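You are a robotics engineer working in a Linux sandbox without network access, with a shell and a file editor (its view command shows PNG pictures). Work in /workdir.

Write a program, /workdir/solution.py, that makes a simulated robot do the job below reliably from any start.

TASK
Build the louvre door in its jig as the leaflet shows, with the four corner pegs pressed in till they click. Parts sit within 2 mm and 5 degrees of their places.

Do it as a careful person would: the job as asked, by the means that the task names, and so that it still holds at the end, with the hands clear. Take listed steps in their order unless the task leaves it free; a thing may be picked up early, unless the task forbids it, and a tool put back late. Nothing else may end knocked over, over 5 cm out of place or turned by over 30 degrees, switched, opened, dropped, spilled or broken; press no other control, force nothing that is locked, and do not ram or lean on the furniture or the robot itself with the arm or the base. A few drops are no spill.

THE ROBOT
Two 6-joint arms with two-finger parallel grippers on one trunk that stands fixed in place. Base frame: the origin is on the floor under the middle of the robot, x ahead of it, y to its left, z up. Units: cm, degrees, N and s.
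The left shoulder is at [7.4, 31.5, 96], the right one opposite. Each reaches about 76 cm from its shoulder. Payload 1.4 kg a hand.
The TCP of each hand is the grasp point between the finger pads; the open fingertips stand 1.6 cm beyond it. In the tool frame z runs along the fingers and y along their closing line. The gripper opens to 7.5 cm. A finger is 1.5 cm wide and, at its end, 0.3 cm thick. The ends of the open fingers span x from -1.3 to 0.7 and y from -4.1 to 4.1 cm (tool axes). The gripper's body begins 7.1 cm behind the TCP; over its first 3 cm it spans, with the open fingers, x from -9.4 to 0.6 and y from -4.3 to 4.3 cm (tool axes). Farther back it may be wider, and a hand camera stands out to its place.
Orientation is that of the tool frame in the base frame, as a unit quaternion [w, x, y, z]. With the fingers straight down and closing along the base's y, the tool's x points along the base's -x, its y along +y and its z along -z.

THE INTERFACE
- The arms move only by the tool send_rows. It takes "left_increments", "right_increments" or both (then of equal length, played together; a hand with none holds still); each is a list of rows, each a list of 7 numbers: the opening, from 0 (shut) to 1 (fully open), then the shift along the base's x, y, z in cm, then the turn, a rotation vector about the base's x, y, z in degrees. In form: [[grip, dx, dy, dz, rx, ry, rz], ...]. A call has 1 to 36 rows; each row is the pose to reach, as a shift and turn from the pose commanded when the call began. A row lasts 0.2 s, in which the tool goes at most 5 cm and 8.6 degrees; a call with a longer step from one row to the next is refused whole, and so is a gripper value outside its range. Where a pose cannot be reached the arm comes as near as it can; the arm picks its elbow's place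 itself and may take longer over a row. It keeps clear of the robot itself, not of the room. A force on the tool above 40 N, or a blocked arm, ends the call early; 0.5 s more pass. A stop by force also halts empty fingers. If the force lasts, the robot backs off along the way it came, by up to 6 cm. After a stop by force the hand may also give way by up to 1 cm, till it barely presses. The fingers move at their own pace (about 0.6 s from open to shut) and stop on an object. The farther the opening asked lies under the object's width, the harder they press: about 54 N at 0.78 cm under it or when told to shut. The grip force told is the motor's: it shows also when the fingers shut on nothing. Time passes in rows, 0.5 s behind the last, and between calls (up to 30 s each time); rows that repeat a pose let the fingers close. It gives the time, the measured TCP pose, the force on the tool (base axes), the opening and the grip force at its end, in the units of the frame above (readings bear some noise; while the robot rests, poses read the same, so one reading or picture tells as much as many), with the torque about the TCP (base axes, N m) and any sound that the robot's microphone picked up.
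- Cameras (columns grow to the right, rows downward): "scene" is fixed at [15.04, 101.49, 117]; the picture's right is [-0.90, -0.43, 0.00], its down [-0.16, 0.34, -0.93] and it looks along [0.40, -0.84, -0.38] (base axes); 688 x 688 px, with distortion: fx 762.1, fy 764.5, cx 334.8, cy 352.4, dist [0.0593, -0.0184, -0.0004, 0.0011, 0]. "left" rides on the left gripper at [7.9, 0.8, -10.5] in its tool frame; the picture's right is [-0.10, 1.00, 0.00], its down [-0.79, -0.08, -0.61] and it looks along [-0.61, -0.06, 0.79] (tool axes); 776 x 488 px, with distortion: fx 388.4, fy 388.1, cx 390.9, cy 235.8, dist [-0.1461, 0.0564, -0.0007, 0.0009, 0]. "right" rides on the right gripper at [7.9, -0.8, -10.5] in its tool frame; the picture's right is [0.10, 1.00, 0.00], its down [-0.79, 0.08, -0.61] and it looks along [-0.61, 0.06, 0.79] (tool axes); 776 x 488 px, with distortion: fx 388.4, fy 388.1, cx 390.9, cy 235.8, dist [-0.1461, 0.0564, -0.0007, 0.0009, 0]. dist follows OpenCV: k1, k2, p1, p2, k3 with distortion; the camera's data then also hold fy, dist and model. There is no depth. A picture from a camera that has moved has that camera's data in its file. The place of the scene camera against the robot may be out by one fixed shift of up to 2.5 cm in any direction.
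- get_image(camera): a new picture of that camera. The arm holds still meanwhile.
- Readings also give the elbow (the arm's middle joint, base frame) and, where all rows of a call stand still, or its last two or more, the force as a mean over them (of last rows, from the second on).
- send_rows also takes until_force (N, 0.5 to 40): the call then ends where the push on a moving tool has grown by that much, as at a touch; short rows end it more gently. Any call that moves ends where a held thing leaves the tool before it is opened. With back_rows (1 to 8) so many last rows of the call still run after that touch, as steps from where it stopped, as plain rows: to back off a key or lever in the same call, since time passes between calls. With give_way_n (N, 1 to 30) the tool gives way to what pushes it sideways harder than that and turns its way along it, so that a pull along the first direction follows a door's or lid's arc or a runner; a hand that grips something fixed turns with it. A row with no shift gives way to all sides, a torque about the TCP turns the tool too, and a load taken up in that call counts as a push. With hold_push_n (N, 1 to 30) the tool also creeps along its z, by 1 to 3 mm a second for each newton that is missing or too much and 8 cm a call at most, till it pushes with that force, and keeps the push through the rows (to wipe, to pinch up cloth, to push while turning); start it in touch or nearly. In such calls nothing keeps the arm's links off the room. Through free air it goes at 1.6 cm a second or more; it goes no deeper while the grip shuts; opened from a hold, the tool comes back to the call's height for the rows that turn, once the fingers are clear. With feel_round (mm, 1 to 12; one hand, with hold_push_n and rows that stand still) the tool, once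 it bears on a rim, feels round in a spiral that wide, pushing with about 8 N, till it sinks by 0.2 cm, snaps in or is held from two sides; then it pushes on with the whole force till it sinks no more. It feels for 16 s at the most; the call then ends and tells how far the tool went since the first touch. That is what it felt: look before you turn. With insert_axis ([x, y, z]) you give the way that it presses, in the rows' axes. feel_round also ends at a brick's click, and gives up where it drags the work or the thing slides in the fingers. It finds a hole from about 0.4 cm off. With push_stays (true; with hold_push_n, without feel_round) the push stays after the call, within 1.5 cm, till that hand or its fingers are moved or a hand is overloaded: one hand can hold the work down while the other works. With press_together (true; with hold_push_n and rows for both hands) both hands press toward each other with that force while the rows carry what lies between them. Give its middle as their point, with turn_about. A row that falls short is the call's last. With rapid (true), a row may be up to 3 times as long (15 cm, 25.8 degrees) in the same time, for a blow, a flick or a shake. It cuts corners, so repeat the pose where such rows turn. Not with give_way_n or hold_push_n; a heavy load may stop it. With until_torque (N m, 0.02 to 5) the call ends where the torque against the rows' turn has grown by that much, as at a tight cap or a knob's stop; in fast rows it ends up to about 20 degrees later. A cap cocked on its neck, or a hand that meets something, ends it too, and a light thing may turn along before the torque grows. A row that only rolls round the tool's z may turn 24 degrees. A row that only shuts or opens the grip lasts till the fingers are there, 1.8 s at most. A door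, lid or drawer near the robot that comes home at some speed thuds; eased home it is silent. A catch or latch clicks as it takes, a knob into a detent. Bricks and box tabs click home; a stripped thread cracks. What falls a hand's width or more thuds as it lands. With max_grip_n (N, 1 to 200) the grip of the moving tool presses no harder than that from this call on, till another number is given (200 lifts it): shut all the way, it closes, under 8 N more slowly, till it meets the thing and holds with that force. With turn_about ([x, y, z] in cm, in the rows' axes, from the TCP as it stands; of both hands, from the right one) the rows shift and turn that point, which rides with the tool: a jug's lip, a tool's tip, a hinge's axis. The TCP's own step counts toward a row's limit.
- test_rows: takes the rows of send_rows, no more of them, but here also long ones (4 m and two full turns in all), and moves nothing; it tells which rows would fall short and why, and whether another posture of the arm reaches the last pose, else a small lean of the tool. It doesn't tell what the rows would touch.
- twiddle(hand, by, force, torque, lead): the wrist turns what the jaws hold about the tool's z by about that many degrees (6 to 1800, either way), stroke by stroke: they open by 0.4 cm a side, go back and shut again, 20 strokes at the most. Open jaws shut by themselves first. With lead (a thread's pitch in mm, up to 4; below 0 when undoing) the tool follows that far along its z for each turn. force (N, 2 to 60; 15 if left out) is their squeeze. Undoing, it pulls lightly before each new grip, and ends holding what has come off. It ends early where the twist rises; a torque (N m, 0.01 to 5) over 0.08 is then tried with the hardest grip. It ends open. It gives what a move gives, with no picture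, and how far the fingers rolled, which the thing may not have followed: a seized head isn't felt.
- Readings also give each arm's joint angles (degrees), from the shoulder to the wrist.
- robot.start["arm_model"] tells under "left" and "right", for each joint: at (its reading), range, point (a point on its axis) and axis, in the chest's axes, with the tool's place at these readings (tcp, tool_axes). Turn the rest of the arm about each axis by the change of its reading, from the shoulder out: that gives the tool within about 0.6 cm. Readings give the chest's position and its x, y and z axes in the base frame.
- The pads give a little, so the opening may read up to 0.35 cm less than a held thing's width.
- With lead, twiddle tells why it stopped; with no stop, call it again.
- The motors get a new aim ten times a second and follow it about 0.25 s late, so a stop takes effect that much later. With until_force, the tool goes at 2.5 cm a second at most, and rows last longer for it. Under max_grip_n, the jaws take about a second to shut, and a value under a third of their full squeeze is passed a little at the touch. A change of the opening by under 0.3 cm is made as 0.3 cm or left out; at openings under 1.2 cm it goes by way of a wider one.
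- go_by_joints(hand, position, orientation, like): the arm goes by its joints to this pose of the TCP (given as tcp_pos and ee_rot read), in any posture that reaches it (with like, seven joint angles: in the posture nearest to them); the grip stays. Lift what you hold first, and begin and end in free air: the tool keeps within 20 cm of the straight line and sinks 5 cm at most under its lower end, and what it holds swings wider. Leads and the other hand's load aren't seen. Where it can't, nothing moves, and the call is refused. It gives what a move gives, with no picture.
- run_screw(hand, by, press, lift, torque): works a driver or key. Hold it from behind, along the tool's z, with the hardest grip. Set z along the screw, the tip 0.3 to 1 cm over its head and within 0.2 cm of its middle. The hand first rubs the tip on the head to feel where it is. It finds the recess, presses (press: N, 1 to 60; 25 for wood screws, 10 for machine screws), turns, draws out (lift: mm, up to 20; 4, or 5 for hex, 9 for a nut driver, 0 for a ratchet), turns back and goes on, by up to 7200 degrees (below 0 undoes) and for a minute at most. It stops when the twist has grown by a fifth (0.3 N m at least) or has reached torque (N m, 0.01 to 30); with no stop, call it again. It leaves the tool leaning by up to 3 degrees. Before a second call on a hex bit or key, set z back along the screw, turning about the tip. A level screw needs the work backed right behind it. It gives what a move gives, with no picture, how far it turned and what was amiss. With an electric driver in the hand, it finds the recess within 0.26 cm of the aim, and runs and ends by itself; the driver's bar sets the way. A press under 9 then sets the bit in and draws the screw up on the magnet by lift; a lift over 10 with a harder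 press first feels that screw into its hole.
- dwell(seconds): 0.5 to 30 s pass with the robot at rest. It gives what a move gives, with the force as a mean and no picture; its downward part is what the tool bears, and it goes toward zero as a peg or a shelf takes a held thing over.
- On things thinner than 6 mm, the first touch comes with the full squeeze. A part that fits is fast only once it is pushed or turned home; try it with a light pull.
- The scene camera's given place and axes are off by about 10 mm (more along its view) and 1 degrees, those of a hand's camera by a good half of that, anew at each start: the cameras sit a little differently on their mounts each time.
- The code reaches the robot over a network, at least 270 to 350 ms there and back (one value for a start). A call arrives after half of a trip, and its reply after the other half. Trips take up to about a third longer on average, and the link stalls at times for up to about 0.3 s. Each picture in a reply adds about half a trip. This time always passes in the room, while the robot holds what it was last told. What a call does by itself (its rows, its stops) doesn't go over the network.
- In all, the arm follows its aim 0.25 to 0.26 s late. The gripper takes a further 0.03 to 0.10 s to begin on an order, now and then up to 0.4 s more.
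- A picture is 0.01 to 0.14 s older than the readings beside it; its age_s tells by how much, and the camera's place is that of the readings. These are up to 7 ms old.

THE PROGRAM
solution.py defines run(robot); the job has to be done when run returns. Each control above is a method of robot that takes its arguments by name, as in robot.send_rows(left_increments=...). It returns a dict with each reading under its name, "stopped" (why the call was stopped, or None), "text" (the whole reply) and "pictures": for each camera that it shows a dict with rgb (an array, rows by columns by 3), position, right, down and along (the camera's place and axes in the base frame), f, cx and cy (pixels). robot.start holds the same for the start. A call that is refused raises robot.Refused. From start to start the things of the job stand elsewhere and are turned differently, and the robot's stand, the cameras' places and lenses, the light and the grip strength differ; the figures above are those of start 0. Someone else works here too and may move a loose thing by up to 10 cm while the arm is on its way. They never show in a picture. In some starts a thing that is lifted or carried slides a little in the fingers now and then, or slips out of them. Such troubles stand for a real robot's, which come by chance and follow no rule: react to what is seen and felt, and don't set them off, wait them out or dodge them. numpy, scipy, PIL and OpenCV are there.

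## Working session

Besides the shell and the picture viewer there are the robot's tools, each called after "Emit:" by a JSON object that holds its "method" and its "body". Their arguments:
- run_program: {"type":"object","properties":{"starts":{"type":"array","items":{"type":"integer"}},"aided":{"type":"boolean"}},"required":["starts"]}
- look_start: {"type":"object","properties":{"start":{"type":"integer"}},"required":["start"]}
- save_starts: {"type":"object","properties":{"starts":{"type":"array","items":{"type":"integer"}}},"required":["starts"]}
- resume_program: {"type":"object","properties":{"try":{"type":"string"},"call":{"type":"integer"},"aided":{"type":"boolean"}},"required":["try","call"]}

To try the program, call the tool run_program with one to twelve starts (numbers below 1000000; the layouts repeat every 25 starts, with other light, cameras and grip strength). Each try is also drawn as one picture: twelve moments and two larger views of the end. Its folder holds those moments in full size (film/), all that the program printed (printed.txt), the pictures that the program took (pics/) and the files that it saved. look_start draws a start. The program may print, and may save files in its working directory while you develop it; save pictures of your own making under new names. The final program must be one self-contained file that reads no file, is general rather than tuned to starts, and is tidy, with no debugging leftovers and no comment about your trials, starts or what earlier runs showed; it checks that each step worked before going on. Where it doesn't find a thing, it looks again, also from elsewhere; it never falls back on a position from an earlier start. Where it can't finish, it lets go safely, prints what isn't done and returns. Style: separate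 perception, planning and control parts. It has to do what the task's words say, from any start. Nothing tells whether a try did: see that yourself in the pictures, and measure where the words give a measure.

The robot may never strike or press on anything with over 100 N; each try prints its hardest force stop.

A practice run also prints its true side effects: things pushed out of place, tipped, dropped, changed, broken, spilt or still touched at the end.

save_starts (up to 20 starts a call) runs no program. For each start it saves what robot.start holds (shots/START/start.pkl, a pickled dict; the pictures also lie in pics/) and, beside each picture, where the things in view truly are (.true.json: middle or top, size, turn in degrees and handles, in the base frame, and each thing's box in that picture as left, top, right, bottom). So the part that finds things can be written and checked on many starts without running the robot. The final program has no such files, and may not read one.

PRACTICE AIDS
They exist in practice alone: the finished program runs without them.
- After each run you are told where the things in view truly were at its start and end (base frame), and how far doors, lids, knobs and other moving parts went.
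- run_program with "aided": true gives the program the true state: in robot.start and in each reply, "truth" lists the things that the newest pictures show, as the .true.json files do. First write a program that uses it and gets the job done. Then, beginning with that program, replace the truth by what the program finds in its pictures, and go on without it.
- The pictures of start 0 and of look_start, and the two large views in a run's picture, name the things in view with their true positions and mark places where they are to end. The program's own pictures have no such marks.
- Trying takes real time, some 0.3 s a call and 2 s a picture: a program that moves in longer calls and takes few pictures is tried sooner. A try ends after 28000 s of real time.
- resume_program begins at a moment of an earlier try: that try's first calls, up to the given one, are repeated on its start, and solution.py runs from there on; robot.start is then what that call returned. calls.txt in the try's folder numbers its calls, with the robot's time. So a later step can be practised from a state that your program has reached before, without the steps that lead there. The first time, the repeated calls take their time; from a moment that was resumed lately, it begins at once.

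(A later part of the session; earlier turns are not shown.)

```bash
cd /workdir; cat src/e_scene.py src/i_scout.py
```

```text
# ======================================================================================
# Perception: the jig and the parts on the bench
# ======================================================================================

JIG = jig_shape()
CHEST = sum((Blocks.box((-5.6, -2.3, -11), (5.6, 2.3, 5), pose(arm_base(hand), rot(z=angle)))
             for hand in HANDS for angle in range(0, 180, 45)), Blocks.box((-15, -43.8, 79), (16.3, 43.8, 85.2)))
LEAFLET_SIDES = 29, 24  # how far the leaflet may reach from the jig's middle, and how far it mostly does
ARM_NOISE = spread(0.08, 0.08, 0.08, 0.15, 0.15, 0.15)
PLAY = spread(0.03, 0.03, 0.01, 0.05, 0.03, 0.15)


class Scene:
    """What is known about the bench."""

    def __init__(self, calibration):
        self.calibration, self.parts, self.steps = calibration, [], leaflet_steps()
        self.load, self.vacated, self.failed_grips = None, {}, []
        self.first_jig, self.red_at_foot, self.leaflet_side = None, 0.0, LEAFLET_SIDES[0]

    @property
    def jig(self):
        return self.calibration.jig()

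    @property
    def seats(self):
        return list(itertools.chain(*self.steps))

    def door(self, without=None):
        """The jig with the parts in it as one shape."""
        shape = Shape()
        shape.include(JIG, np.eye(4))
        for seat in self.seats:
            if seat.taken is not None and seat is not without:
                shape.include(seat.kind.shape, seat.taken)
        return shape

    @property
    def fixtures(self):
        """The work is laid out round the jig: the leaflet leans back behind it, and a wall may be at the bench's end."""
        fixtures = CHEST + Blocks.box((0, -120, 60), (120, 120, BENCH))
        if self.first_jig is not None:
            middle = shift(*self.first_jig[:2, 3], BENCH)
            fixtures += Blocks.box((0, -self.leaflet_side, -1), (12, self.leaflet_side, 32), middle @ shift(22) @ turn(y=24))
            fixtures += Blocks.box((-80, -90, 0), (80, -76, 80), middle)
        return fixtures

    def in_work_area(self, place):
        x, y = (place - self.first_jig)[:2, 3]
        return -30 < x < (22 if abs(y) < self.leaflet_side else 30) and abs(y) < 62

    def on_brink(self, peg):
        """Whether a peg lies along the very end of the tray, from where a touch sends it rolling far off."""
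        places = [inverse(tray.pose) @ peg.pose for tray in self.known(TRAY)]
        return any(16.1 < abs(place[0, 3]) < 17 and -2 < place[1, 3] < 27 and abs(place[1, 0]) > 0.9 for place in places)

    def loose(self, *without):
        return sum((part.blocks for part in self.parts if part not in without), Blocks())

    def obstacles(self, *without):
        return self.fixtures + self.door().blocks.moved(self.jig) + self.loose(*without)

    def over_jig(self, place):
        return (np.abs(inverse(self.jig) @ place)[:2, 3] < (15, 12.5)).all()

    def known(self, kind):
        return [part for part in self.parts if part.kind is kind]

    def missing(self, kind):
        return kind.count - len(self.known(kind)) - sum(seat.kind is kind and seat.taken is not None for seat in self.seats)

    def arm_doubt(self, view, place):
        """Covariance of a pose in a picture that stems from the arm, as a twist about that pose."""
        if view.doubt is None:
            view.doubt = self.calibration.tool_spread(view.hand, backward(view.hand, view.reading)) + 2 * ARM_NOISE
        return carry_spread(view.doubt, inverse(place) @ view.tool)

    # ---- the jig

    def find_jig(self, view, expected=()):
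        """Search the whole picture for the jig."""
        self.calibration.hold_jig()
        colour = is_jig_green if self.steps[0][0].taken is None else is_jig_or_door
        guesses = [guess @ turn(z=90 * round((heading(self.jig) - heading(guess)) / 90))
                   for guess in itertools.islice(propose([view], (16.1, 13.3), colour, JIG_FLOOR), 3)]
        guesses += [guess @ turn(z=90) for guess in guesses[:2] if self.first_jig is None]
        fits = [locate(view, self.door(), guess, self.arm_doubt(view, guess) + spread(2.5, 2.5, 0.1, 0.1, 0.1, 5),
                       self.hiding(view), searches=3, enough=0.76) for guess in [*guesses, *expected]]
        LOG("    find jig", [(fit.count, round(fit.share, 2), fit.pose[:2, 3].round(1).tolist()) for fit in fits])  # dev
        fits = [fit for fit in fits if fit.share > 0.6 and fit.count > 90]
        if not fits:
            return None
        fit = max(fits, key=lambda fit: fit.merit)
        self.calibration.forget_jig(fit.pose)
        return self.learn(view, fit)

    def hiding(self, view):
        """What may hide the door in this picture."""
        load = self.load
        held = load.part.kind.shape.blocks.moved(view.tool @ load.held) if load and load.hand == view.hand else Blocks()
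        return held + self.loose() + CHEST

    def sight_jig(self, view, least_share=0.5):
        """The jig's pose as this picture shows it, or None."""
        self.calibration.loosen_jig(0.04, 0.08)
        fit = locate(view, self.door(), self.jig, self.arm_doubt(view, self.jig), self.hiding(view), enough=0.72)
        LOG(f"    door v{view.number} n={fit.count} s={fit.share:.2f}", to_twist(inverse(view.tool) @ self.jig @ inverse(fit.pose) @ view.tool))  # dev
        if fit.share < least_share or fit.count < 30:
            return None
        return self.learn(view, fit)

    def sight_strained(self, view):
        """The jig's pose in a picture taken while the arm bears on it and bends, or None; that teaches nothing."""
        cov = self.arm_doubt(view, self.jig) + spread(0.25, 0.25, 0.25, 0.4, 0.4, 0.4)
        fit = locate(view, self.door(), self.jig, cov, self.hiding(view), enough=0.72)
        LOG(f"    strained v{view.number} n={fit.count} s={fit.share:.2f}", to_twist(inverse(self.jig) @ fit.pose))  # dev
        return fit.pose if fit.share > 0.6 and fit.count > 25 else None

    def learn(self, view, fit):
        tool_in_jig = inverse(fit.pose) @ view.tool
        cov = carry_spread(2 * np.linalg.inv(fit.information + 0.1 * np.eye(6)), inverse(tool_in_jig)) + ARM_NOISE
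        self.calibration.learn(view.hand, backward(view.hand, view.reading), tool_in_jig, cov)
        view.tool = self.calibration.truly(view.hand, view.reading)
        return view.tool @ inverse(tool_in_jig)

    def weigh_corners(self, view, jig):
        """Gather evidence on which end of the jig has the red corners."""
        for end, side in itertools.product(BOTH, BOTH):
            points = apply(jig, [(end * 15.3, side * y, 1.0) for y in (9.5, 10.3, 11.0)]
                           + [(end * x, side * 12.3, 1.0) for x in (12.5, 13.3, 14.0)])
            red, green, _ = view.colours(points[view.shows(points)]).T
            self.red_at_foot -= end * np.sum((red - green) / (red + green + 1) - 0.2)

    def sight_seated(self, view, jig, seat, guess, cov):
        """Fit a part that lies in the jig; the poses are in the jig's frame."""
        fit = locate(view, seat.kind.shape, jig @ guess, cov, self.hiding(view) + self.door(seat).blocks.moved(jig))
        fit.pose = inverse(jig) @ fit.pose
        return fit

    def sight_in_seat(self, view, jig, seat):
        """The fit of the part that was put into this seat, or None."""
        kind = seat.kind
        covs = [spread(0.8, 0.08, 0.08, 0.01, 2, 2)] if kind is PEG else \
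            [spread(0.12, 0.1, 0.15, 1, 0.6, 0.5), spread(0.5, 0.4, 0.8, 5, 3, 2)]
        fits = [self.sight_seated(view, jig, seat, seat.taken, cov) for cov in covs]
        LOG("      in seat", [(fit.count, round(fit.share, 2)) for fit in fits])  # dev
        fit = fits[0] if fits[0].share > fits[-1].share - 0.12 else fits[-1]
        return fit if fit.share > kind.least_share and fit.count > 12 else None

    def sight_guides(self, view, jig, seat):
        """The parts that lead another one in have some play in the jig."""
        for guide in seat.guides:
            fit = self.sight_seated(view, jig, guide, guide.taken, PLAY)
            if fit.share > 0.6:
                guide.taken = level(fit.pose, guide.nominal[2, 3])

    # ---- loose parts

    def follow(self, part, views, others, most=4):
        """Correct a part's pose by each picture that shows it; gives its pose as the last of them shows it."""
        def cover(view):
            return (view.shows(part.spine) / np.linalg.norm(part.spine - view.camera[:3, 3], axis=1)).mean()

        shown = None
        for view in sorted((view for view in views if cover(view) > 0.003), key=cover, reverse=True)[:most]:
            total = part.cov + self.arm_doubt(view, part.pose)
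            fit = locate(view, part.kind.shape, part.pose, total, others, searches=1 + 2 * (len(views) == 1))
            move = to_twist(inverse(part.pose) @ fit.pose)
            coloured = part.kind.coloured(view, fit.pose, others) if len(views) > 1 else 1.0
            part.hits += coloured * fit.count - move @ np.linalg.solve(total, move)
            part.seen += len(fit.seen)
            if coloured * fit.share > 0.4 and fit.count > 12:
                gain, shown = part.cov @ np.linalg.inv(total), fit
                part.pose = part.pose @ from_twist(gain @ move)
                part.cov, part.looks = part.cov - gain @ (total - fit.cov) @ gain.T, part.looks + 1
            elif part.seen > 100 and part.share < 0.3:
                break
        return shown

    def sight_close(self, view, part, others):
        """The part's pose as a picture from just above it shows it, or None."""
        kind, length, cov = part.kind, part.kind.size[0], part.cov + self.arm_doubt(view, part.pose)
        narrow, wide = spread(0.07 * length, 0.05, 0.05, 0, 0, 0), spread(0.3 * length, 0.4, 0.3, 0, 8 / length, 10 / length)
        fit, _ = locate_either(view, kind.shape, part.pose, cov + narrow, cov + wide, others)
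        LOG(f"    part v{view.number}", fit.count, round(fit.share, 2), to_twist(inverse(part.pose) @ fit.pose))  # dev
        return fit.pose if fit.share > min(kind.least_share, 0.6) - 0.05 and fit.count > 12 else None

    def candidates(self, views, kinds, rolls, heights):
        """Parts of these like kinds, rolled about their length by one of these angles, that the pictures may show."""
        first, others, missing = kinds[0], self.obstacles(), sum(map(self.missing, kinds))
        length, width, depth = np.take(first.size, [0, 2, 1] if rolls[0] % 180 else [0, 1, 2])
        cov = spread(0.1 * length + 0.3, 0.3, *first.askew, 1 + 10 / length)
        clear = []
        for group in [views] + [[view] for view in views]:
            if len(clear) >= missing + (first is PEG and missing):
                return
            for height in heights:
                tops = (top for top in propose(group, (min(length, 11.2), width), first.has_colour, height)
                        if self.in_work_area(top) and others.distance(top[None, :3, 3])[0] > 0.2 + 0.6 * (first is SLAT))
                for top in itertools.islice(tops, missing + 3):
                    tries = [Part(kind, top @ shift(z=-depth) @ turn(z=yaw) @ turn(x=roll), carry_spread(cov, turn(x=-roll)))
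                             for kind in kinds for roll in rolls for yaw in ((0,) if kind.symmetries[1:] else (0, 180))]
                    if any(map(tries[0].overlaps, clear)):
                        continue
                    for part in tries:
                        self.follow(part, views, others)
                    best = max(tries, key=lambda part: part.merit)
                    if np.median(others.distance(best.spine)) > depth - 0.7:
                        clear += [best] if best.share > first.least_share + 0.15 and best.looks >= 2 else []
                        yield best

    def lying_pegs(self, views):
        return self.candidates(views, (PEG,), (0,), (TRAY_TOP + PegShape.RADIUS,))

    def reconsider(self, part, views):
        """The best reading of a part that may lean in any way, by all these pictures."""
        kind, others, length = part.kind, self.obstacles(), part.kind.size[0]
        wide = spread(0.3 + 0.08 * length, 0.4, 0.6, 0.01 if kind is PEG else 20, 2 + 30 / length, 1 + 25 / length)
        starts, tries = [part.pose] * 4, [part.pose]
        if kind is PEG:
            starts += [level(part.pose) @ turn(z=yaw) @ turn(y=dip) for yaw in range(0, 360, 45) for dip in (25, 65)]
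        else:
            starts += [part.pose @ turn(x=roll) for roll in (40, -40)]
            starts += [part.pose @ shift(x) for x in (2, -2, 4, -4) if kind in (LEFT_STILE, RIGHT_STILE)]  # the slots look alike
            wide = carry_spread(wide, inverse(part.pose) @ level(part.pose))
        for start in starts:
            tries.append(search_pose(views, kind.shape, search_pose(views, kind.shape, start, wide, others), wide / 6, others))
        tries = [Part(kind, place, wide / 12) for place in tries]
        if kind is PEG:
            flat = spread(0.4, 0.4, 0.4, 0.01, 0.5, 18)
            tries += [Part(kind, search_pose(views, kind.shape, level(part.pose), flat, others), flat / 12) for _ in range(2)]
        for again in tries:
            self.follow(again, views, others, most=5)
        return max((again for again in tries if again.rests_on(others)), default=Part(kind, part.pose, wide),
                   key=lambda again: again.merit - 40 * again.unsteadiness(others))

    def best_of(self, parts):
        """These readings of missing parts, best first, as long as any is missing and no known part has that place."""
        for part in sorted(parts, key=lambda part: -part.merit):
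            if self.missing(part.kind) > 0 and not any(map(part.overlaps, self.parts)):
                yield part

    def add(self, part):
        """Note a loose part; it cannot be inside what it lies on."""
        up = np.abs(part.pose[2, :3])
        depth = PegShape.RADIUS if part.kind is PEG and up[0] < 0.7 else np.min(part.kind.size / np.maximum(up, 1e-6))
        below = part.pose[:3, 3] - np.outer(np.arange(0, depth, 0.02), UP)
        part.pose = shift(z=0.02 * np.sum(self.obstacles().distance(below) < 0)) @ part.pose
        self.parts.append(part)
        LOG(f"  found {part.kind.name} {part.pose[:3, 3]} yaw {heading(part.pose):.0f} tilt {tilt(part.pose):.0f} share {part.share:.2f}")  # dev

    def discover(self, views, kinds, rolls, heights):
        """Note the parts of these kinds that are still missing and that the pictures show."""
        for part in self.best_of(self.candidates(views, kinds, rolls, heights)):
            if part.share > part.kind.least_share + 0.05 and part.looks >= 2:
                self.add(part)

    def strays(self, views, kind):
        """Readings of a part of this kind that may have come to lie in any way and on anything."""
        guesses, readings = [], []
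        for rolls, heights in kind.lies:
            guesses += self.candidates(views, (kind,), rolls, heights)
        for guess in self.best_of(guesses):
            if len(readings) < 8 and not any(part.share > 0.72 and guess.overlaps(part) for part in readings):
                readings.append(self.reconsider(guess, views))
        return readings

    # ---- the part in the hand

    def sight_load(self, view):
        """Correct the held part's pose in the tool frame; tells whether it has slid in the fingers."""
        kind, held = self.load.part.kind, self.load.held
        wobble = 3 if kind is STRIP and tilt(self.load.part.pose) > 20 else 0.7
        steady, loose = (carry_spread(cov, inverse(held) @ shift(z=1.0))
                         for cov in (spread(0.16, 0.04, 0.1, 0.5, 0.6, 0.5), spread(0.5, 0.04, 0.5, wobble, 7, wobble)))
        fit, slid = locate_either(view, kind.shape, view.tool @ held, steady, loose, handicap={SLAT: 25, PEG: 5, STRIP: 4}.get(kind, 1))
        if fit.share < 0.4:
            swivelled = (view.tool @ shift(z=1) @ turn(y=angle) @ shift(z=-1) @ held for angle in (15, -15, 30, -30, 45, -45))
            fits = [locate(view, kind.shape, guess, loose) for guess in swivelled]
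            LOG("      swivelled", [(fit.count, round(fit.share, 2)) for fit in fits])  # dev
            fit, slid = max((fit for fit in fits if fit.share > 0.55 and fit.count > 12), key=lambda fit: fit.merit, default=fit), True
        LOG(f"    held v{view.number} n={fit.count} s={fit.share:.2f}", to_twist(inverse(held) @ inverse(view.tool) @ fit.pose), "SLID" * slid)  # dev
        if fit.share > 0.4:
            self.load.held = inverse(view.tool) @ fit.pose
        return slid


# ======================================================================================
# Control: both arms, and looking round with them
# ======================================================================================

class Rig:
    """The two arms over the bench; only one of them works at a time."""

    def __init__(self, robot):
        self.scene = Scene(Calibration())
        self.arms = {hand: Arm(robot, hand, self.scene.calibration) for hand in HANDS}
        self.busy = set(HANDS)

    def carried(self, hand):
        load = self.scene.load
        return load.points if load and load.hand == hand else None

    def can_go(self, hand, tool, opening=NARROW):
        return joint_room(backward(hand, tool)) > 0 and self.arms[hand].reaches(tool) \
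            and working_gap(self.scene, hand, tool, opening, self.scene.obstacles()) > 0

    def go(self, hand, tool, opening=NARROW):
        """Bring a hand to this pose, with the other one out of the way."""
        self.park(OTHER[hand])
        self.busy.add(hand)
        self.arms[hand].travel(tool, self.scene.obstacles(), self.carried(hand), opening)
        return self.arms[hand]

    def join(self, hand, tool, opening, others=None):
        """Bring an empty hand to this pose while the other one stays where it is."""
        other = self.arms[OTHER[hand]]
        obstacles = self.scene.obstacles() + gripper_blocks(other.width).moved(other.tool) + (others or Blocks())
        self.busy.add(hand)
        self.arms[hand].travel(tool, obstacles, None, opening)

    def park(self, hand):
        if hand in self.busy:
            tool = shift(26, 48 * SIDE[hand], 96) @ pointing(20 * SIDE[hand], 10)
            self.arms[hand].travel(tool, self.scene.obstacles(), self.carried(hand), NARROW)
            self.busy.remove(hand)

    def look_at(self, hand, target, distance, yaw, pitch=0.0, roll=0.0, unlike=()):
        """A picture of the target from about this distance and side, and from elsewhere than these other pictures."""
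        arm, obstacles = self.arms[hand], self.scene.obstacles()
        for tool in viewpoints(target, distance, yaw, pitch, roll):
            eye = (tool @ arm.mount)[:3, 3]
            if tool[2, 3] > 81 and all(np.linalg.norm(view.camera[:3, 3] - eye) > 4 for view in unlike) \
                    and self.can_go(hand, tool) and not CHEST.hide(np.array([target]), eye, slack=-1.5)[0] \
                    and clearance(tool, NARROW, obstacles, self.carried(hand)) > 2.5:
                return self.go(hand, tool).look()
        raise Trouble("no place to look from")


# How each kind of part is laid out for the job: the kinds that look alike, their rolls, the heights of their tops.
LAID_OUT = {
    "right": [((RAIL, LEFT_STILE, RIGHT_STILE), (0,), (77.7, 76.8)), ((TRAY,), (0,), (75.9,))],
    "left": [((STRIP,), (0, 180, 40, -40), (77, 76, 75)), ((SLAT,), (0,), (77.7,))],
}
# Where to look for them: the place from the jig, the distance, yaw and pitch.
STATIONS = {
    "right": ((-15, -22, 34, 0), (0, -22, 34, 0), (14, -22, 34, 0, 10), (14, -45, 34, 0, 10),
              (0, -45, 34, 0), (-15, -45, 34, 0), (0, -36, 32, 80), (0, -22, 28, 80, 10)),
    "left": ((-10, 32, 34, 0), (6, 32, 34, 0), (0, 44, 32, -80), (0, 25, 30, -80)),
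}


PEG_STATIONS = ((-15, -27, 26, 0), (-4, -27, 26, 0), (7, -27, 26, 0), (17, -27, 26, 0, 10), (17, -48, 26, 0, 10),
                (7, -48, 26, 0), (-4, -48, 26, 0), (-15, -48, 26, 0), (-14, -40, 26, 80), (-14, -24, 26, 80))


class Scout:
    """Finds things by looking round with the hands' cameras."""

    def __init__(self, rig):
        self.rig, self.scene = rig, rig.scene
        self.lost_at = {}

    def calibrate(self):
        """Find the cameras on the hands, the jig, and the errors of both arms."""
        for hand, arm in self.rig.arms.items():
            wide = (arm.robot.start["pictures"][hand], arm.width)
            self.rig.park(hand)
            arm.find_camera([wide, (arm.look().picture, arm.width)])
        self.find_jig()
        self.scene.first_jig = self.scene.jig
        for hand in ("right", "left"):
            side = SIDE[hand]
            for x, y, distance, yaw, pitch, roll in ((-4, 0, 30, -25, 10, 0), (-5, 4, 27, -90, 10, -20), (4, 4, 25, -85, 20, 30),
                                                     (-3, 0, 26, 10, 30, 0), (-8, 6, 24, 40, -5, 0)):
                target = self.scene.jig[:3, 3] + (x, y * side, 0)
                view = self.rig.look_at(hand, target, distance, yaw * side, pitch, roll * side)
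                jig = self.scene.sight_jig(view)
                if jig is None:
                    self.find_jig(hand)
                else:
                    self.scene.weigh_corners(view, jig)
        if self.scene.red_at_foot < 0:
            self.scene.calibration.state[-1] += 180
        self.scene.first_jig = self.scene.jig

    def find_jig(self, hand=None):
        """Look for the jig from high up: with this hand where it last was, then all over the bench's middle."""
        places = [(hand, *self.scene.jig[:2, 3] - (3, 0))] if hand else []
        for by, x, y in places + [("right", 44, 2), ("left", 40, 10), ("right", 32, -10), ("left", 52, 20), ("right", 52, -15)]:
            view = self.rig.look_at(by, (x, y, JIG_FLOOR), 36, -25 * SIDE[by], 5)
            if self.scene.find_jig(view, [self.scene.jig] if hand else []) is not None:
                return
        raise Trouble("the jig was not found")

    def sight_jig(self, view, least_share=0.5):
        """The jig's pose as this picture shows it; if it isn't there, it is looked for and the step has to begin anew."""
        jig = self.scene.sight_jig(view, least_share)
        if jig is None:
            self.find_jig(view.hand)
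            raise Trouble("the jig had to be found anew")
        return jig

    def pictures(self, hand, stations):
        views = []
        for x, y, *how in stations:
            with contextlib.suppress(Trouble):
                views.append(self.rig.look_at(hand, (x, y, 76), *how, unlike=views))
        return views

    def overview(self, hand, stations):
        """Pictures from these stations round the jig, kept off the robot's chest."""
        x0, y0 = self.scene.first_jig[:2, 3]
        return self.pictures(hand, [(max(x0 + x, 26 if abs(how[1]) < 45 else 20), y0 + y, *how) for x, y, *how in stations])

    def survey(self, hand):
        """Note the parts that lie on this hand's side of the jig; gives the pictures."""
        views = self.overview(hand, STATIONS[hand])
        for kinds, rolls, heights in LAID_OUT[hand]:
            self.scene.discover(views, kinds, rolls, heights)
        return views

    def pegs_on_brink(self, views):
        guesses = [peg for peg in self.scene.lying_pegs(views) if peg.merit > 25]
        if not any(map(self.scene.on_brink, guesses)):
            return []
        return list(filter(self.scene.on_brink, self.confirm("right", PEG, guesses)))

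    def survey_pegs(self):
        """Pegs are small and have the bench's colour: look from low down."""
        views = self.overview("right", PEG_STATIONS)
        for self.scene.leaflet_side in LEAFLET_SIDES:
            if self.confirm("right", PEG, self.scene.lying_pegs(views)):
                break

    def confirm(self, hand, kind, guesses):
        """Look closely at the likeliest of these readings of missing parts; notes and gives those that are borne out."""
        scene, checked, likely, sure, found = self.scene, [], [], [], []
        for guess in scene.best_of(guesses):
            if len(sure) >= scene.missing(kind) or len(checked) >= scene.missing(kind) + 4:
                break
            near = any(guess.overlaps(part) or np.linalg.norm((guess.pose - part.pose)[:2, 3]) < 1.5 * (kind is PEG) for part in checked)
            if guess.looks and guess.merit > -8 and not near:
                across = heading(guess.pose) % 180 - 90
                stations = [(19, yaw * SIDE[hand], pitch) for yaw, pitch in ((15, -5), (-70, 15))] if kind is PEG else \
                    [(27, across + yaw, pitch) for yaw, pitch in ((25, -10), (-25, 10))]
                close = self.pictures(hand, [(*guess.pose[:2, 3], *how) for how in stations])
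                checked.append(part := scene.reconsider(guess, close))
                firm = guess.share > kind.least_share + 0.11 and guess.merit > 40
                if part.share > kind.least_share + (-0.03 if firm else 0.1):
                    likely.append(part)
                if part.share > 0.72 and part.looks > 1 and not any(map(part.overlaps, sure + scene.parts)):
                    sure.append(part)
                LOG("   close", kind.name, guess.pose[:3, 3], round(guess.share, 2), round(guess.merit), "->", checked[-1].pose[:3, 3], checked[-1].pose[:3, 0], round(checked[-1].share, 2), round(checked[-1].merit), [v.number for v in close])  # dev
        for part in scene.best_of(likely):
            scene.add(part)
            found.append(part)
        return found

    def survey_anew(self, kind):
        """Forget where the loose parts of this kind were seen, and look for them again."""
        self.scene.parts = [part for part in self.scene.parts if part.kind is not kind]
        if kind is PEG:
            self.survey_pegs()
        else:
            self.survey("left" if kind in (SLAT, STRIP) else "right")
        if kind in self.lost_at and not self.scene.known(kind):
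            self.search(kind, self.lost_at[kind])

    def search(self, kind, near):
        """Look for a part of this kind round the place where it last was; it may lie in any way, on anything."""
        x, y = self.lost_at[kind] = near[:2]
        hand = HANDS[int(y < 0)]
        for stations in (((0, 0, 30, 0), (0, 0, 28, -70 * SIDE[hand], 10), (0, 0, 24, -30 * SIDE[hand], 15)),
                         ((-9, 9, 30, 0), (9, 9, 30, 0), (9, -9, 30, 0), (-9, -9, 30, 0), (0, 0, 36, 20 * SIDE[hand]))):
            views = self.pictures(hand, [(x + dx, y + dy, *how) for dx, dy, *how in stations])
            if found := self.confirm(hand, kind, self.scene.strays(views, kind)):
                for part in found:
                    part.sought = True
                return
```

```bash
cd /workdir; cat src/j_handler.py src/k_job.py
```

```text
# ======================================================================================
# Control: taking, laying down, inserting and pressing parts, and shifting the jig
# ======================================================================================

class Lost(Trouble):
    """A part is not where it should be."""

    def __init__(self, kind, near):
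        super().__init__(f"a {kind.name} was lost")
        self.kind, self.near = kind, near


class Handler:
    def __init__(self, rig, scout):
        self.rig, self.scout, self.scene = rig, scout, rig.scene
        self.strokes, self.barred = 0, []

    def pick(self, plan):
        """Take the part and lift it; from then on plan.held is its pose in the tool frame."""
        scene, part, kind = self.scene, plan.part, plan.part.kind
        away = part.way_out
        hover = shift(*away * HOVER) @ part.pose @ inverse(plan.held)
        if kind is STRIP and self.rig.can_go(plan.hand, hover @ shift(2.4), plan.opening):
            hover = hover @ shift(2.4)  # from there both its ends are in view
        arm = self.rig.go(plan.hand, hover, plan.opening)
        place = scene.sight_close(arm.look(), part, scene.obstacles(part))
        scene.parts.remove(part)
        if place is None and not part.sought:
            raise Lost(kind, part.pose[:3, 3])
        if place is None and kind is not PEG:
            raise Trouble(f"what looked like a {kind.name} is none")
        part.pose = part.pose if place is None else place
        tool = part.pose @ inverse(plan.held)
        above = shift(*away * (kind.grip_depth + 0.5)) @ tool
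        arm.move(above)
        arm.settle(above, tolerance=0.18)
        on_ground = abs(part.pose[2, 0]) < 0.7 if kind is PEG else away is UP and tilt(part.pose) > 20
        if on_ground:  # the ground tells the height, unless it is far lower: a long part may bridge a gap
            lower = arm.touch_down(tool)
            part.pose = shift(z=-lower * (kind is PEG or lower < 0.5)) @ part.pose
        else:
            arm.move(tool, step=0.8)
            arm.settle(tool, tolerance=0.2, tries=2)
        LOG("    at grip", to_twist(inverse(tool) @ arm.tool))  # dev
        if on_ground and kind is STRIP or plan.roll and kind is SLAT:
            arm.grip(0, max_grip_n=3)
            LOG(f"    light width {arm.width:.2f}", to_twist(inverse(tool) @ arm.tool))  # dev
        plan.held = centred(kind, inverse(arm.tool) @ part.pose)
        if plan.roll and kind is SLAT:
            arm.trace(loosening(part, tool, plan.roll) @ tool, step=0.5)
        arm.grip(0, max_grip_n=200)
        if not arm.holds(plan.width):
            LOG(f"    width {arm.width:.2f}")  # dev
            scene.failed_grips.append(tool)
            arm.grip(max(plan.opening, arm.width + 0.6))
            arm.move(shift(*away * HOVER) @ tool)
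            raise Lost(kind, part.pose[:3, 3])
        scene.load = plan
        scene.vacated.setdefault(kind, []).append(part.pose)
        arm.move(shift(*away * HOVER) @ tool, step=1.2)
        if kind is SLAT and plan.width < 1 or kind is not PEG and scene.over_jig(part.pose):
            part.pose = spare_place(scene, plan)
        self.check_load()

    def check_load(self):
        load = self.scene.load
        arm = self.rig.arms[load.hand]
        if arm.width < load.width - 0.4:
            self.scene.load = None
            raise Lost(load.part.kind, (arm.tool @ load.held)[:3, 3])

    def carry(self, tool):
        """Bring the held part to this pose of the tool, and see how it sits in the fingers; gives a picture from there."""
        scene, load = self.scene, self.scene.load
        arm = self.rig.go(load.hand, shift(z=1.0) @ tool @ shift(-1.2 if load.part.kind is SLAT else 1.0, 0.6, 0))
        before = arm.look()
        arm.move(tool)
        view = arm.look()
        self.check_load()
        load.has_slid |= scene.sight_load(view.in_common(before))
        return view

    def hand_over(self, seat):
        """Let the other hand take the held part, in a way that suits this seat."""
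        scene, load = self.scene, self.scene.load
        plan = plan_hand_over(scene, load, seat)
        if plan is None:
            self.put_back()
            raise Trouble(f"the {seat.name} cannot be handed over")
        LOG("== hand over", round(plan.cost, 1), plan.part.pose[:3, 3], (plan.part.pose @ inverse(load.held))[:3, 2], (plan.part.pose @ inverse(plan.held))[:3, 2], "held", plan.held[:3, 3], plan.held[:3, 0])  # dev
        self.carry(plan.part.pose @ inverse(load.held))
        giver, taker = self.rig.arms[load.hand], self.rig.arms[plan.hand]
        swivel = carry_spread(spread(0, 0, 0, 0, 1.8, 0), inverse(load.held) @ shift(z=1.0))
        part = Part(seat.kind, giver.tool @ load.held, spread(0.5, 0.5, 0.5, 4, 0.9, 0.9) + swivel)
        others, tool = gripper_blocks(load.width).moved(giver.tool), part.pose @ inverse(plan.held)
        self.rig.join(plan.hand, tool @ shift(z=-DRAW_BACK), plan.opening, part.blocks)
        for back in (HOVER + 2, HOVER - 1):
            taker.move(tool @ shift(z=-back))
            place = scene.sight_close(taker.look(), part, others.moved(part.pose @ inverse(giver.tool @ load.held)))
            if place is None:
                taker.move(tool @ shift(z=-DRAW_BACK))
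                raise Trouble(f"the {seat.name} is not seen in the other hand")
            part.pose, part.cov, tool = place, spread(0.1, 0.1, 0.1, 1, 0.6, 0.6), place @ inverse(plan.held)
        taker.settle(tool @ shift(z=-2.2), tolerance=0.18)
        taker.move(tool, step=0.8)
        taker.settle(tool, tolerance=0.2, tries=2)
        plan.held = centred(seat.kind, inverse(taker.tool) @ part.pose)
        LOG("    at grip", to_twist(inverse(tool) @ taker.tool))  # dev
        taker.grip(0, max_grip_n=200)
        taken = taker.holds(plan.width)
        leaver = giver if taken else taker
        leaver.grip(leaver.width + 1.6)
        leaver.move(leaver.tool @ shift(z=-DRAW_BACK))
        if not taken:
            raise Trouble(f"the other hand did not get hold of the {seat.name}")
        plan.part.pose, scene.load = spare_place(scene, plan), plan
        self.check_load()

    def sight_target(self, tool, sure):
        """Look at the held part and at the door from this pose; gives the picture and the jig's pose as it shows it."""
        view = self.carry(tool)
        return view, self.scout.sight_jig(view, 0.5 if sure else 0.7)

    def release(self, away):
        """Ease off, open and draw back this way."""
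        load, self.scene.load = self.scene.load, None
        arm = self.rig.arms[load.hand]
        tool = arm.tool
        arm.move(tool)
        arm.grip(load.width + (0.5 if load.part.kind is SLAT else 1.2))
        arm.move(shift(*away * HOVER) @ tool, step=1.0)
        return arm.look()

    def lay_down(self, place):
        """Put the held part down with this pose, and see how it has come to lie."""
        load, kind = self.scene.load, self.scene.load.part.kind
        arm = self.rig.go(load.hand, shift(z=HOVER / 2) @ place @ inverse(load.held))
        arm.settle(shift(z=HOVER / 2) @ place @ inverse(load.held))
        arm.move(shift(z=-0.35) @ place @ inverse(load.held), step=0.7)
        self.check_load()
        view = self.release(UP)
        cov = spread(0.4, 0.8, 0.04, 0.5, 0.5, 1 + 10 / kind.size[0])
        part = Part(kind, place, carry_spread(cov, inverse(place) @ level(place)))
        fit = self.scene.follow(part, [view], self.scene.obstacles())
        LOG(f"    laid v{view.number}", fit and (fit.count, round(fit.share, 2), to_twist(inverse(place) @ fit.pose)))  # dev
        if fit is None:
            raise Lost(kind, place[:3, 3])
        self.scene.add(part)

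    def relay(self, sure):
        """Lay the held part on the jig's panel."""
        load = self.scene.load
        _, jig = self.sight_target(shift(z=HOVER) @ self.scene.jig @ load.target @ inverse(load.held), sure)
        self.lay_down(jig @ load.target)

    def put_back(self):
        """Put the held part down where it was taken."""
        load = self.scene.load
        self.carry(shift(z=HOVER) @ load.part.pose @ inverse(load.held))
        self.lay_down(load.part.pose)

    def insert(self, sure):
        """Lead the held part into its seat and let go of it there."""
        scene, load = self.scene, self.scene.load
        seat, kind = load.seat, load.part.kind

        def home():
            return seat.turned_like(seat.pose, load.target)

        def stations(jig):
            return jig @ seat.stations(home() @ inverse(load.held))
        def off():  # dev
            t, p = jig @ home(), arm.tool @ load.held  # dev
            s = (jig @ seat.pose)[:3, :3]  # dev
            return np.r_[s.T @ (p[:3, 3] - t[:3, 3]), s.T @ rotvec(p[:3, :3] @ t[:3, :3].T)]  # dev

        arm = self.rig.arms[load.hand]
        aside = shift(-1.8 * (kind is SLAT))  # a slat's pale end is seen best against the dark panel
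        for _ in range({SLAT: 1, PEG: 3, STRIP: 3}.get(kind, 2)):  # a slat that hangs up swivels in the fingers, and has to be taken anew
            view, jig = self.sight_target(shift(z=1.0) @ stations(scene.jig)[0] @ aside, sure)
            scene.sight_guides(view, jig, seat)
            above, *onward = path = stations(jig)
            if load.has_slid and not all(map(arm.reaches, path)):
                break
            arm.move(above, step=0.8)
            arm.settle(above, apply(load.held, kind.corners), tolerance=0.15)
            LOG("   above  ", off())  # dev
            for count, tool in enumerate(onward):
                if not (arm.push(tool, -3 * UP) if kind is PEG and count else arm.move(tool, step=0.4)):
                    break
                LOG("   station", off())  # dev
            self.check_load()
            shown, away = scene.sight_strained(arm.look()), jig[:3, :3] @ seat.way_out
            LOG("   DEPTH", seat.name, round(seat.height_of(inverse(jig) @ arm.tool @ load.held), 2), shown is not None and round(seat.height_of(inverse(shown) @ arm.tool @ load.held), 2))  # dev
            if seat.height_of(inverse(jig if shown is None else shown) @ arm.tool @ load.held) < seat.drop:
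                seat.note(seat.pose)
                return self.release(away)
            seat.misses += 1
            arm.move(shift(*away * ((above - arm.tool)[:3, 3] @ away + 1)) @ arm.tool, step=0.8)
        self.put_back()
        raise Trouble(f"the {seat.name} does not go in")

    def press(self, point):
        """Press on a point of the door with the shut fingertips; gives a picture from there and whether it clicked."""
        hand, tool = plan_press(self.scene, point)
        arm = self.rig.go(hand, shift(z=3) @ self.scene.jig @ tool, opening=0)
        tool = self.scout.sight_jig(arm.look()) @ tool
        arm.move(shift(z=0.7) @ tool)
        arm.settle(shift(z=0.7) @ tool)
        clicked = arm.press(tool)
        arm.move(arm.tool, step=1.0)
        arm.move(shift(z=3) @ tool, step=1.0)
        return arm.look(), clicked

    def slide(self, part, way):
        """Slide a part this way with the shut fingertips on its top, and see where it has got to."""
        scene, ahead, (_, _, height) = self.scene, way / np.linalg.norm(way), rest_frames(part)[0]
        hand, tool = plan_press(scene, apply(inverse(scene.jig), part.pose[:3, 3] + height * UP - 0.5 * ahead))
        tool = scene.jig @ tool
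        arm = self.rig.go(hand, shift(z=3) @ tool, opening=0)
        arm.settle(shift(z=1) @ tool)
        tool = shift(z=-arm.touch_down(tool)) @ tool
        for share in np.linspace(0, 1, 5):
            arm.push(shift(*share * (way + 0.3 * ahead)) @ tool, 3 * (share > 0) * ahead - 7 * UP)
            LOG("   slide", (arm.tool - tool)[:3] @ FINGERTIPS[:, 3], arm.force)  # dev
        arm.move(arm.tool)
        arm.move(shift(z=3) @ arm.tool, step=1.0)
        scene.parts.remove(part)
        self.scout.search(part.kind, part.pose[:3, 3] + way)

    def grasp_jig(self, arm, tool):
        """From above it, see where the jig is and grip it with this pose of the tool in its frame; gives the jig's pose or None."""
        jig = self.scene.sight_jig(arm.look())
        if jig is not None:
            arm.move(shift(z=2) @ jig @ tool)
            arm.settle(shift(z=2) @ jig @ tool)
            arm.move(jig @ tool, step=0.8)
            arm.settle(jig @ tool, tolerance=0.2, tries=2)
            arm.grip(0, max_grip_n=200)
        return jig

    def turn_jig(self):
        """Lift the empty jig with both hands and turn it toward the way that the leaflet shows it."""
        scene, arms, opening = self.scene, self.rig.arms, CORNER_WIDTH + 1.2
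        paths = plan_turn(scene)
        if paths is None:
            raise Trouble("the jig cannot be turned round")
        grips = {hand: inverse(scene.jig) @ path[0] for hand, path in paths.items()}
        self.rig.go("right", shift(z=HOVER) @ paths["right"][0], opening)
        self.rig.join("left", shift(z=HOVER) @ paths["left"][0], opening)
        try:
            if all(self.grasp_jig(arm, grips[hand]) is not None and arm.holds(CORNER_WIDTH) for hand, arm in arms.items()):
                paths = {hand: path @ inverse(path[0]) @ arms[hand].tool for hand, path in paths.items()}
                send({arms[hand]: list(map(arms[hand].as_read, path)) for hand, path in paths.items()})
                for hand, arm in arms.items():
                    LOG("   turned", hand, round(arm.width, 2), to_twist(inverse(paths[hand][-1]) @ arm.tool), arm.force)  # dev
                    if arm.holds(CORNER_WIDTH):
                        arm.move(shift(z=(paths[hand][-1] - arm.tool)[2, 3]) @ arm.tool, step=0.8)
                        scene.calibration.forget_jig(arm.tool @ inverse(grips[hand]))
        finally:
            for arm in arms.values():
                arm.grip(opening)
                arm.move(shift(z=HOVER) @ arm.tool, step=1.0)
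        self.scout.find_jig("left")

    def shift_jig(self, seat):
        """Slide the jig on its mat, stroke by stroke, to where the arms reach this seat."""
        scene = self.scene
        for tolerance in (1.6, 1.0, 1.0, 1.2, 1.6):
            goal, free = working_place(scene, seat), [hand for hand in HANDS if self.rig.carried(hand) is None]
            if jig_miss(scene.jig, goal) < tolerance or sum(jig_miss(place, goal) < 1.5 for place in self.barred) > 1:
                return
            if self.strokes > 24 or not (stroke := plan_haul(scene, goal, free)):
                return
            LOG("   jig", scene.jig[:2, 3], round(heading(scene.jig), 1), "miss", round(jig_miss(scene.jig, goal), 1))  # dev
            hand, tool, opening, end = stroke
            self.strokes += 1
            arm = self.rig.go(hand, shift(z=HOVER) @ scene.jig @ tool, opening)
            jig = self.grasp_jig(arm, tool)
            if jig is not None:
                held = inverse(arm.tool) @ jig
                if arm.haul(end @ inverse(jig @ tool) @ arm.tool):
                    self.barred.append(goal)
                scene.calibration.forget_jig(arm.tool @ held)
                arm.grip(opening)
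                arm.move(shift(z=HOVER) @ arm.tool, step=1.0)
            self.scout.find_jig(hand)


# ======================================================================================
# The job
# ======================================================================================

class Job:
    def __init__(self, robot):
        self.rig = Rig(robot)
        self.scene, self.scout = self.rig.scene, Scout(self.rig)
        self.handler = Handler(self.rig, self.scout)

    def fetch(self, seat):
        """Take up a part for this seat."""
        plan = plan_next(self.scene, seat)
        if plan is None:
            self.scout.survey_anew(seat.kind)
            plan = plan_next(self.scene, seat)
        if plan is None:
            self.make_room(seat.kind)
            raise Trouble(f"there is no {seat.kind.name} that can be taken")
        LOG("==", seat.name, plan.hand, "cost", round(plan.cost, 1), "to seat" if plan.seat else "to hand" if plan.target is None else "to rest", plan.part.pose[:3, 3], "roll", plan.roll, "held", plan.held[:3, 3], plan.held[:3, 0])  # dev
        taken_from = plan.part.pose
        self.handler.pick(plan)
        if seat.kind is SLAT and plan.seat and plan.cost > 7 and np.linalg.norm((plan.part.pose - taken_from)[:2, 3]) > 2.5:
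            self.handler.put_back()  # into a handier slot of the rack, for a better grip

    def make_room(self, kind):
        """If a part of this kind is hemmed in, slide it clear."""
        for part in self.scene.known(kind) if kind is not PEG else ():
            if (way := way_clear(self.scene, part)).any():
                LOG("== slide", kind.name, way)  # dev
                return self.handler.slide(part, way)

    def looks_at(self, seat, view):
        """This picture, if any, and then more of them from round the seat; slats and strips have to be seen from the side."""
        hand = view.hand if view and seat.kind is not STRIP else HANDS[int((self.scene.jig @ seat.pose)[1, 3] < 0)]
        sides = {SLAT: ((-65, -8), (-110, 0), (-40, -15)), STRIP: ((-85, 15), (-60, 25), (-105, 5))}
        yield from [view] if view and seat.kind not in sides else []
        for yaw, pitch in sides.get(seat.kind, ((-40, 15), (-85, 15), (0, 15))):
            yield self.rig.look_at(hand, (self.scene.jig @ seat.pose)[:3, 3], 20 if seat.kind is PEG else 26, yaw * SIDE[hand], pitch)

    def inspect(self, seat, first_view=None):
        """See how the part in this seat sits; one that has gone astray counts as loose again."""
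        scene, kind, amiss = self.scene, seat.kind, []
        for view in self.looks_at(seat, first_view):
            jig = scene.sight_jig(view) if view is first_view else self.scout.sight_jig(view)
            fit = None if jig is None else scene.sight_in_seat(view, jig, seat)
            LOG(f"  RESULT {seat.name} v{view.number}", fit and (fit.count, round(fit.share, 2), to_twist(inverse(seat.turned_like(seat.nominal, fit.pose)) @ fit.pose), round(seat.height_of(fit.pose), 2)))  # dev
            if fit and seat.height_of(fit.pose) < 0.25:
                return seat.note(fit.pose)
            amiss += [fit] if fit else []
            if len(amiss) > 1 and amiss[0].share + amiss[1].share > 1.4:
                break
        seat.taken, seat.presses = None, 0
        if not amiss:
            raise Lost(kind, (scene.jig @ seat.pose)[:3, 3])
        fit = max(amiss, key=lambda fit: fit.merit)
        scene.add(Part(kind, scene.jig @ fit.pose, fit.cov))
        raise Trouble(f"the {seat.name} does not sit right")

    def advance(self, seat, sure):
        """Do the next thing that this seat needs."""
        self.handler.shift_jig(seat)
        if abs(heading(self.scene.jig)) > 45:
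            self.handler.turn_jig()
        elif seat.taken is None:
            if self.scene.load is None:
                self.fetch(seat)
            elif self.scene.load.target is None:
                self.handler.hand_over(seat)
            elif self.scene.load.seat is None:
                self.handler.relay(sure)
            else:
                self.inspect(seat, self.handler.insert(sure))
                seat.done = seat.kind is not PEG
        elif seat.kind is PEG:
            view, clicked = self.handler.press(seat.taken[:3, 3] + (0, 0, PegShape.HALF))
            seat.presses += 1
            self.inspect(seat, view)
            seat.done = clicked or seat.presses > 1 and seat.taken[2, 3] < 2.2
        else:
            self.inspect(seat)
            seat.done = True

    def fill(self, seat):
        """Work on this seat till its part is home; what goes wrong is cleared up and tried anew."""
        troubles = 0
        for _ in range(40):
            if seat.done:
                return
            try:
                try:
                    self.advance(seat, sure=troubles > 0)
                except Trouble:
                    if self.scene.load:
                        self.handler.check_load()
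                    raise
            except Lost as lost:
                LOG("LOST", lost, lost.near)  # dev
                self.scout.search(lost.kind, lost.near)
            except Trouble as trouble:
                LOG("TROUBLE", trouble)  # dev
                troubles += 1
                if troubles > 5:
                    raise
        raise Trouble(f"the {seat.name} is not in")

    def review(self, step):
        """Look over the parts of a step once more; gives those that this picture does not bear out, which count as not done."""
        scene = self.scene
        hand = min(self.rig.busy, default="left")
        view = self.rig.look_at(hand, scene.jig[:3, 3] - (2, 0, 0), 32, -20 * SIDE[hand], 10)
        jig = scene.sight_jig(view)
        for seat in step:
            fit = None if jig is None else scene.sight_in_seat(view, jig, seat)
            LOG(f"  review {seat.name} v{view.number}", fit and (fit.count, round(fit.share, 2), round(seat.height_of(fit.pose), 2)))  # dev
            seat.done = fit is not None and seat.height_of(fit.pose) < 0.3
        return [seat for seat in step if not seat.done]

    def look_round(self):
        self.scout.calibrate()
        views = self.scout.survey("right")
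        self.scout.survey("left")
        for peg in self.scout.pegs_on_brink(views):
            self.secure(peg)

    def secure(self, peg):
        """Lay a peg that is about to roll away on the bench; if that fails, it is looked for in its turn."""
        plan = plan_to_bench(self.scene, peg)
        LOG("== secure", plan and (plan.cost, plan.roll, plan.held[:3, 3], plan.held[:3, 0], (self.scene.jig @ plan.target)[:3, 3]))  # dev
        with contextlib.suppress(Trouble):
            if plan:
                self.handler.pick(plan)
                peg.pose = self.scene.jig @ plan.target
        self.empty_hands()
        self.scene.vacated.clear()

    def build(self):
        """Do the leaflet's steps in their order; each one is looked over before the next begins."""
        for step in self.scene.steps:
            if all(seat.done for seat in step) and step is not self.scene.steps[-1]: continue  # dev
            for seat in step:
                if not seat.done: checkpoint(self)  # dev
                self.fill(seat)
            for _ in range(2 * (step[0].kind is not PEG)):
                doubted = self.review(step)
                for seat in doubted:
                    self.fill(seat)
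                if not doubted:
                    break

    def empty_hands(self):
        with contextlib.suppress(Trouble):
            if self.scene.load:
                self.handler.put_back()
        with contextlib.suppress(Trouble):
            if self.scene.load:
                self.handler.lay_down(spare_place(self.scene, self.scene.load))

    def finish(self):
        """Put down what is still held, and take the hands away."""
        self.empty_hands()
        for hand in HANDS:
            with contextlib.suppress(Trouble):
                self.rig.park(hand)


def run(robot):
    job = Job(robot)
    try:
        job.look_round()
        job.build()
    except Trouble as trouble:
        print(f"Stopped: {trouble}.")
    finally:
        job.finish()
    undone = [seat.name for seat in job.scene.seats if not seat.done]
    print("Not done: " + ", ".join(undone) if undone else "The louvre door is built.")
```

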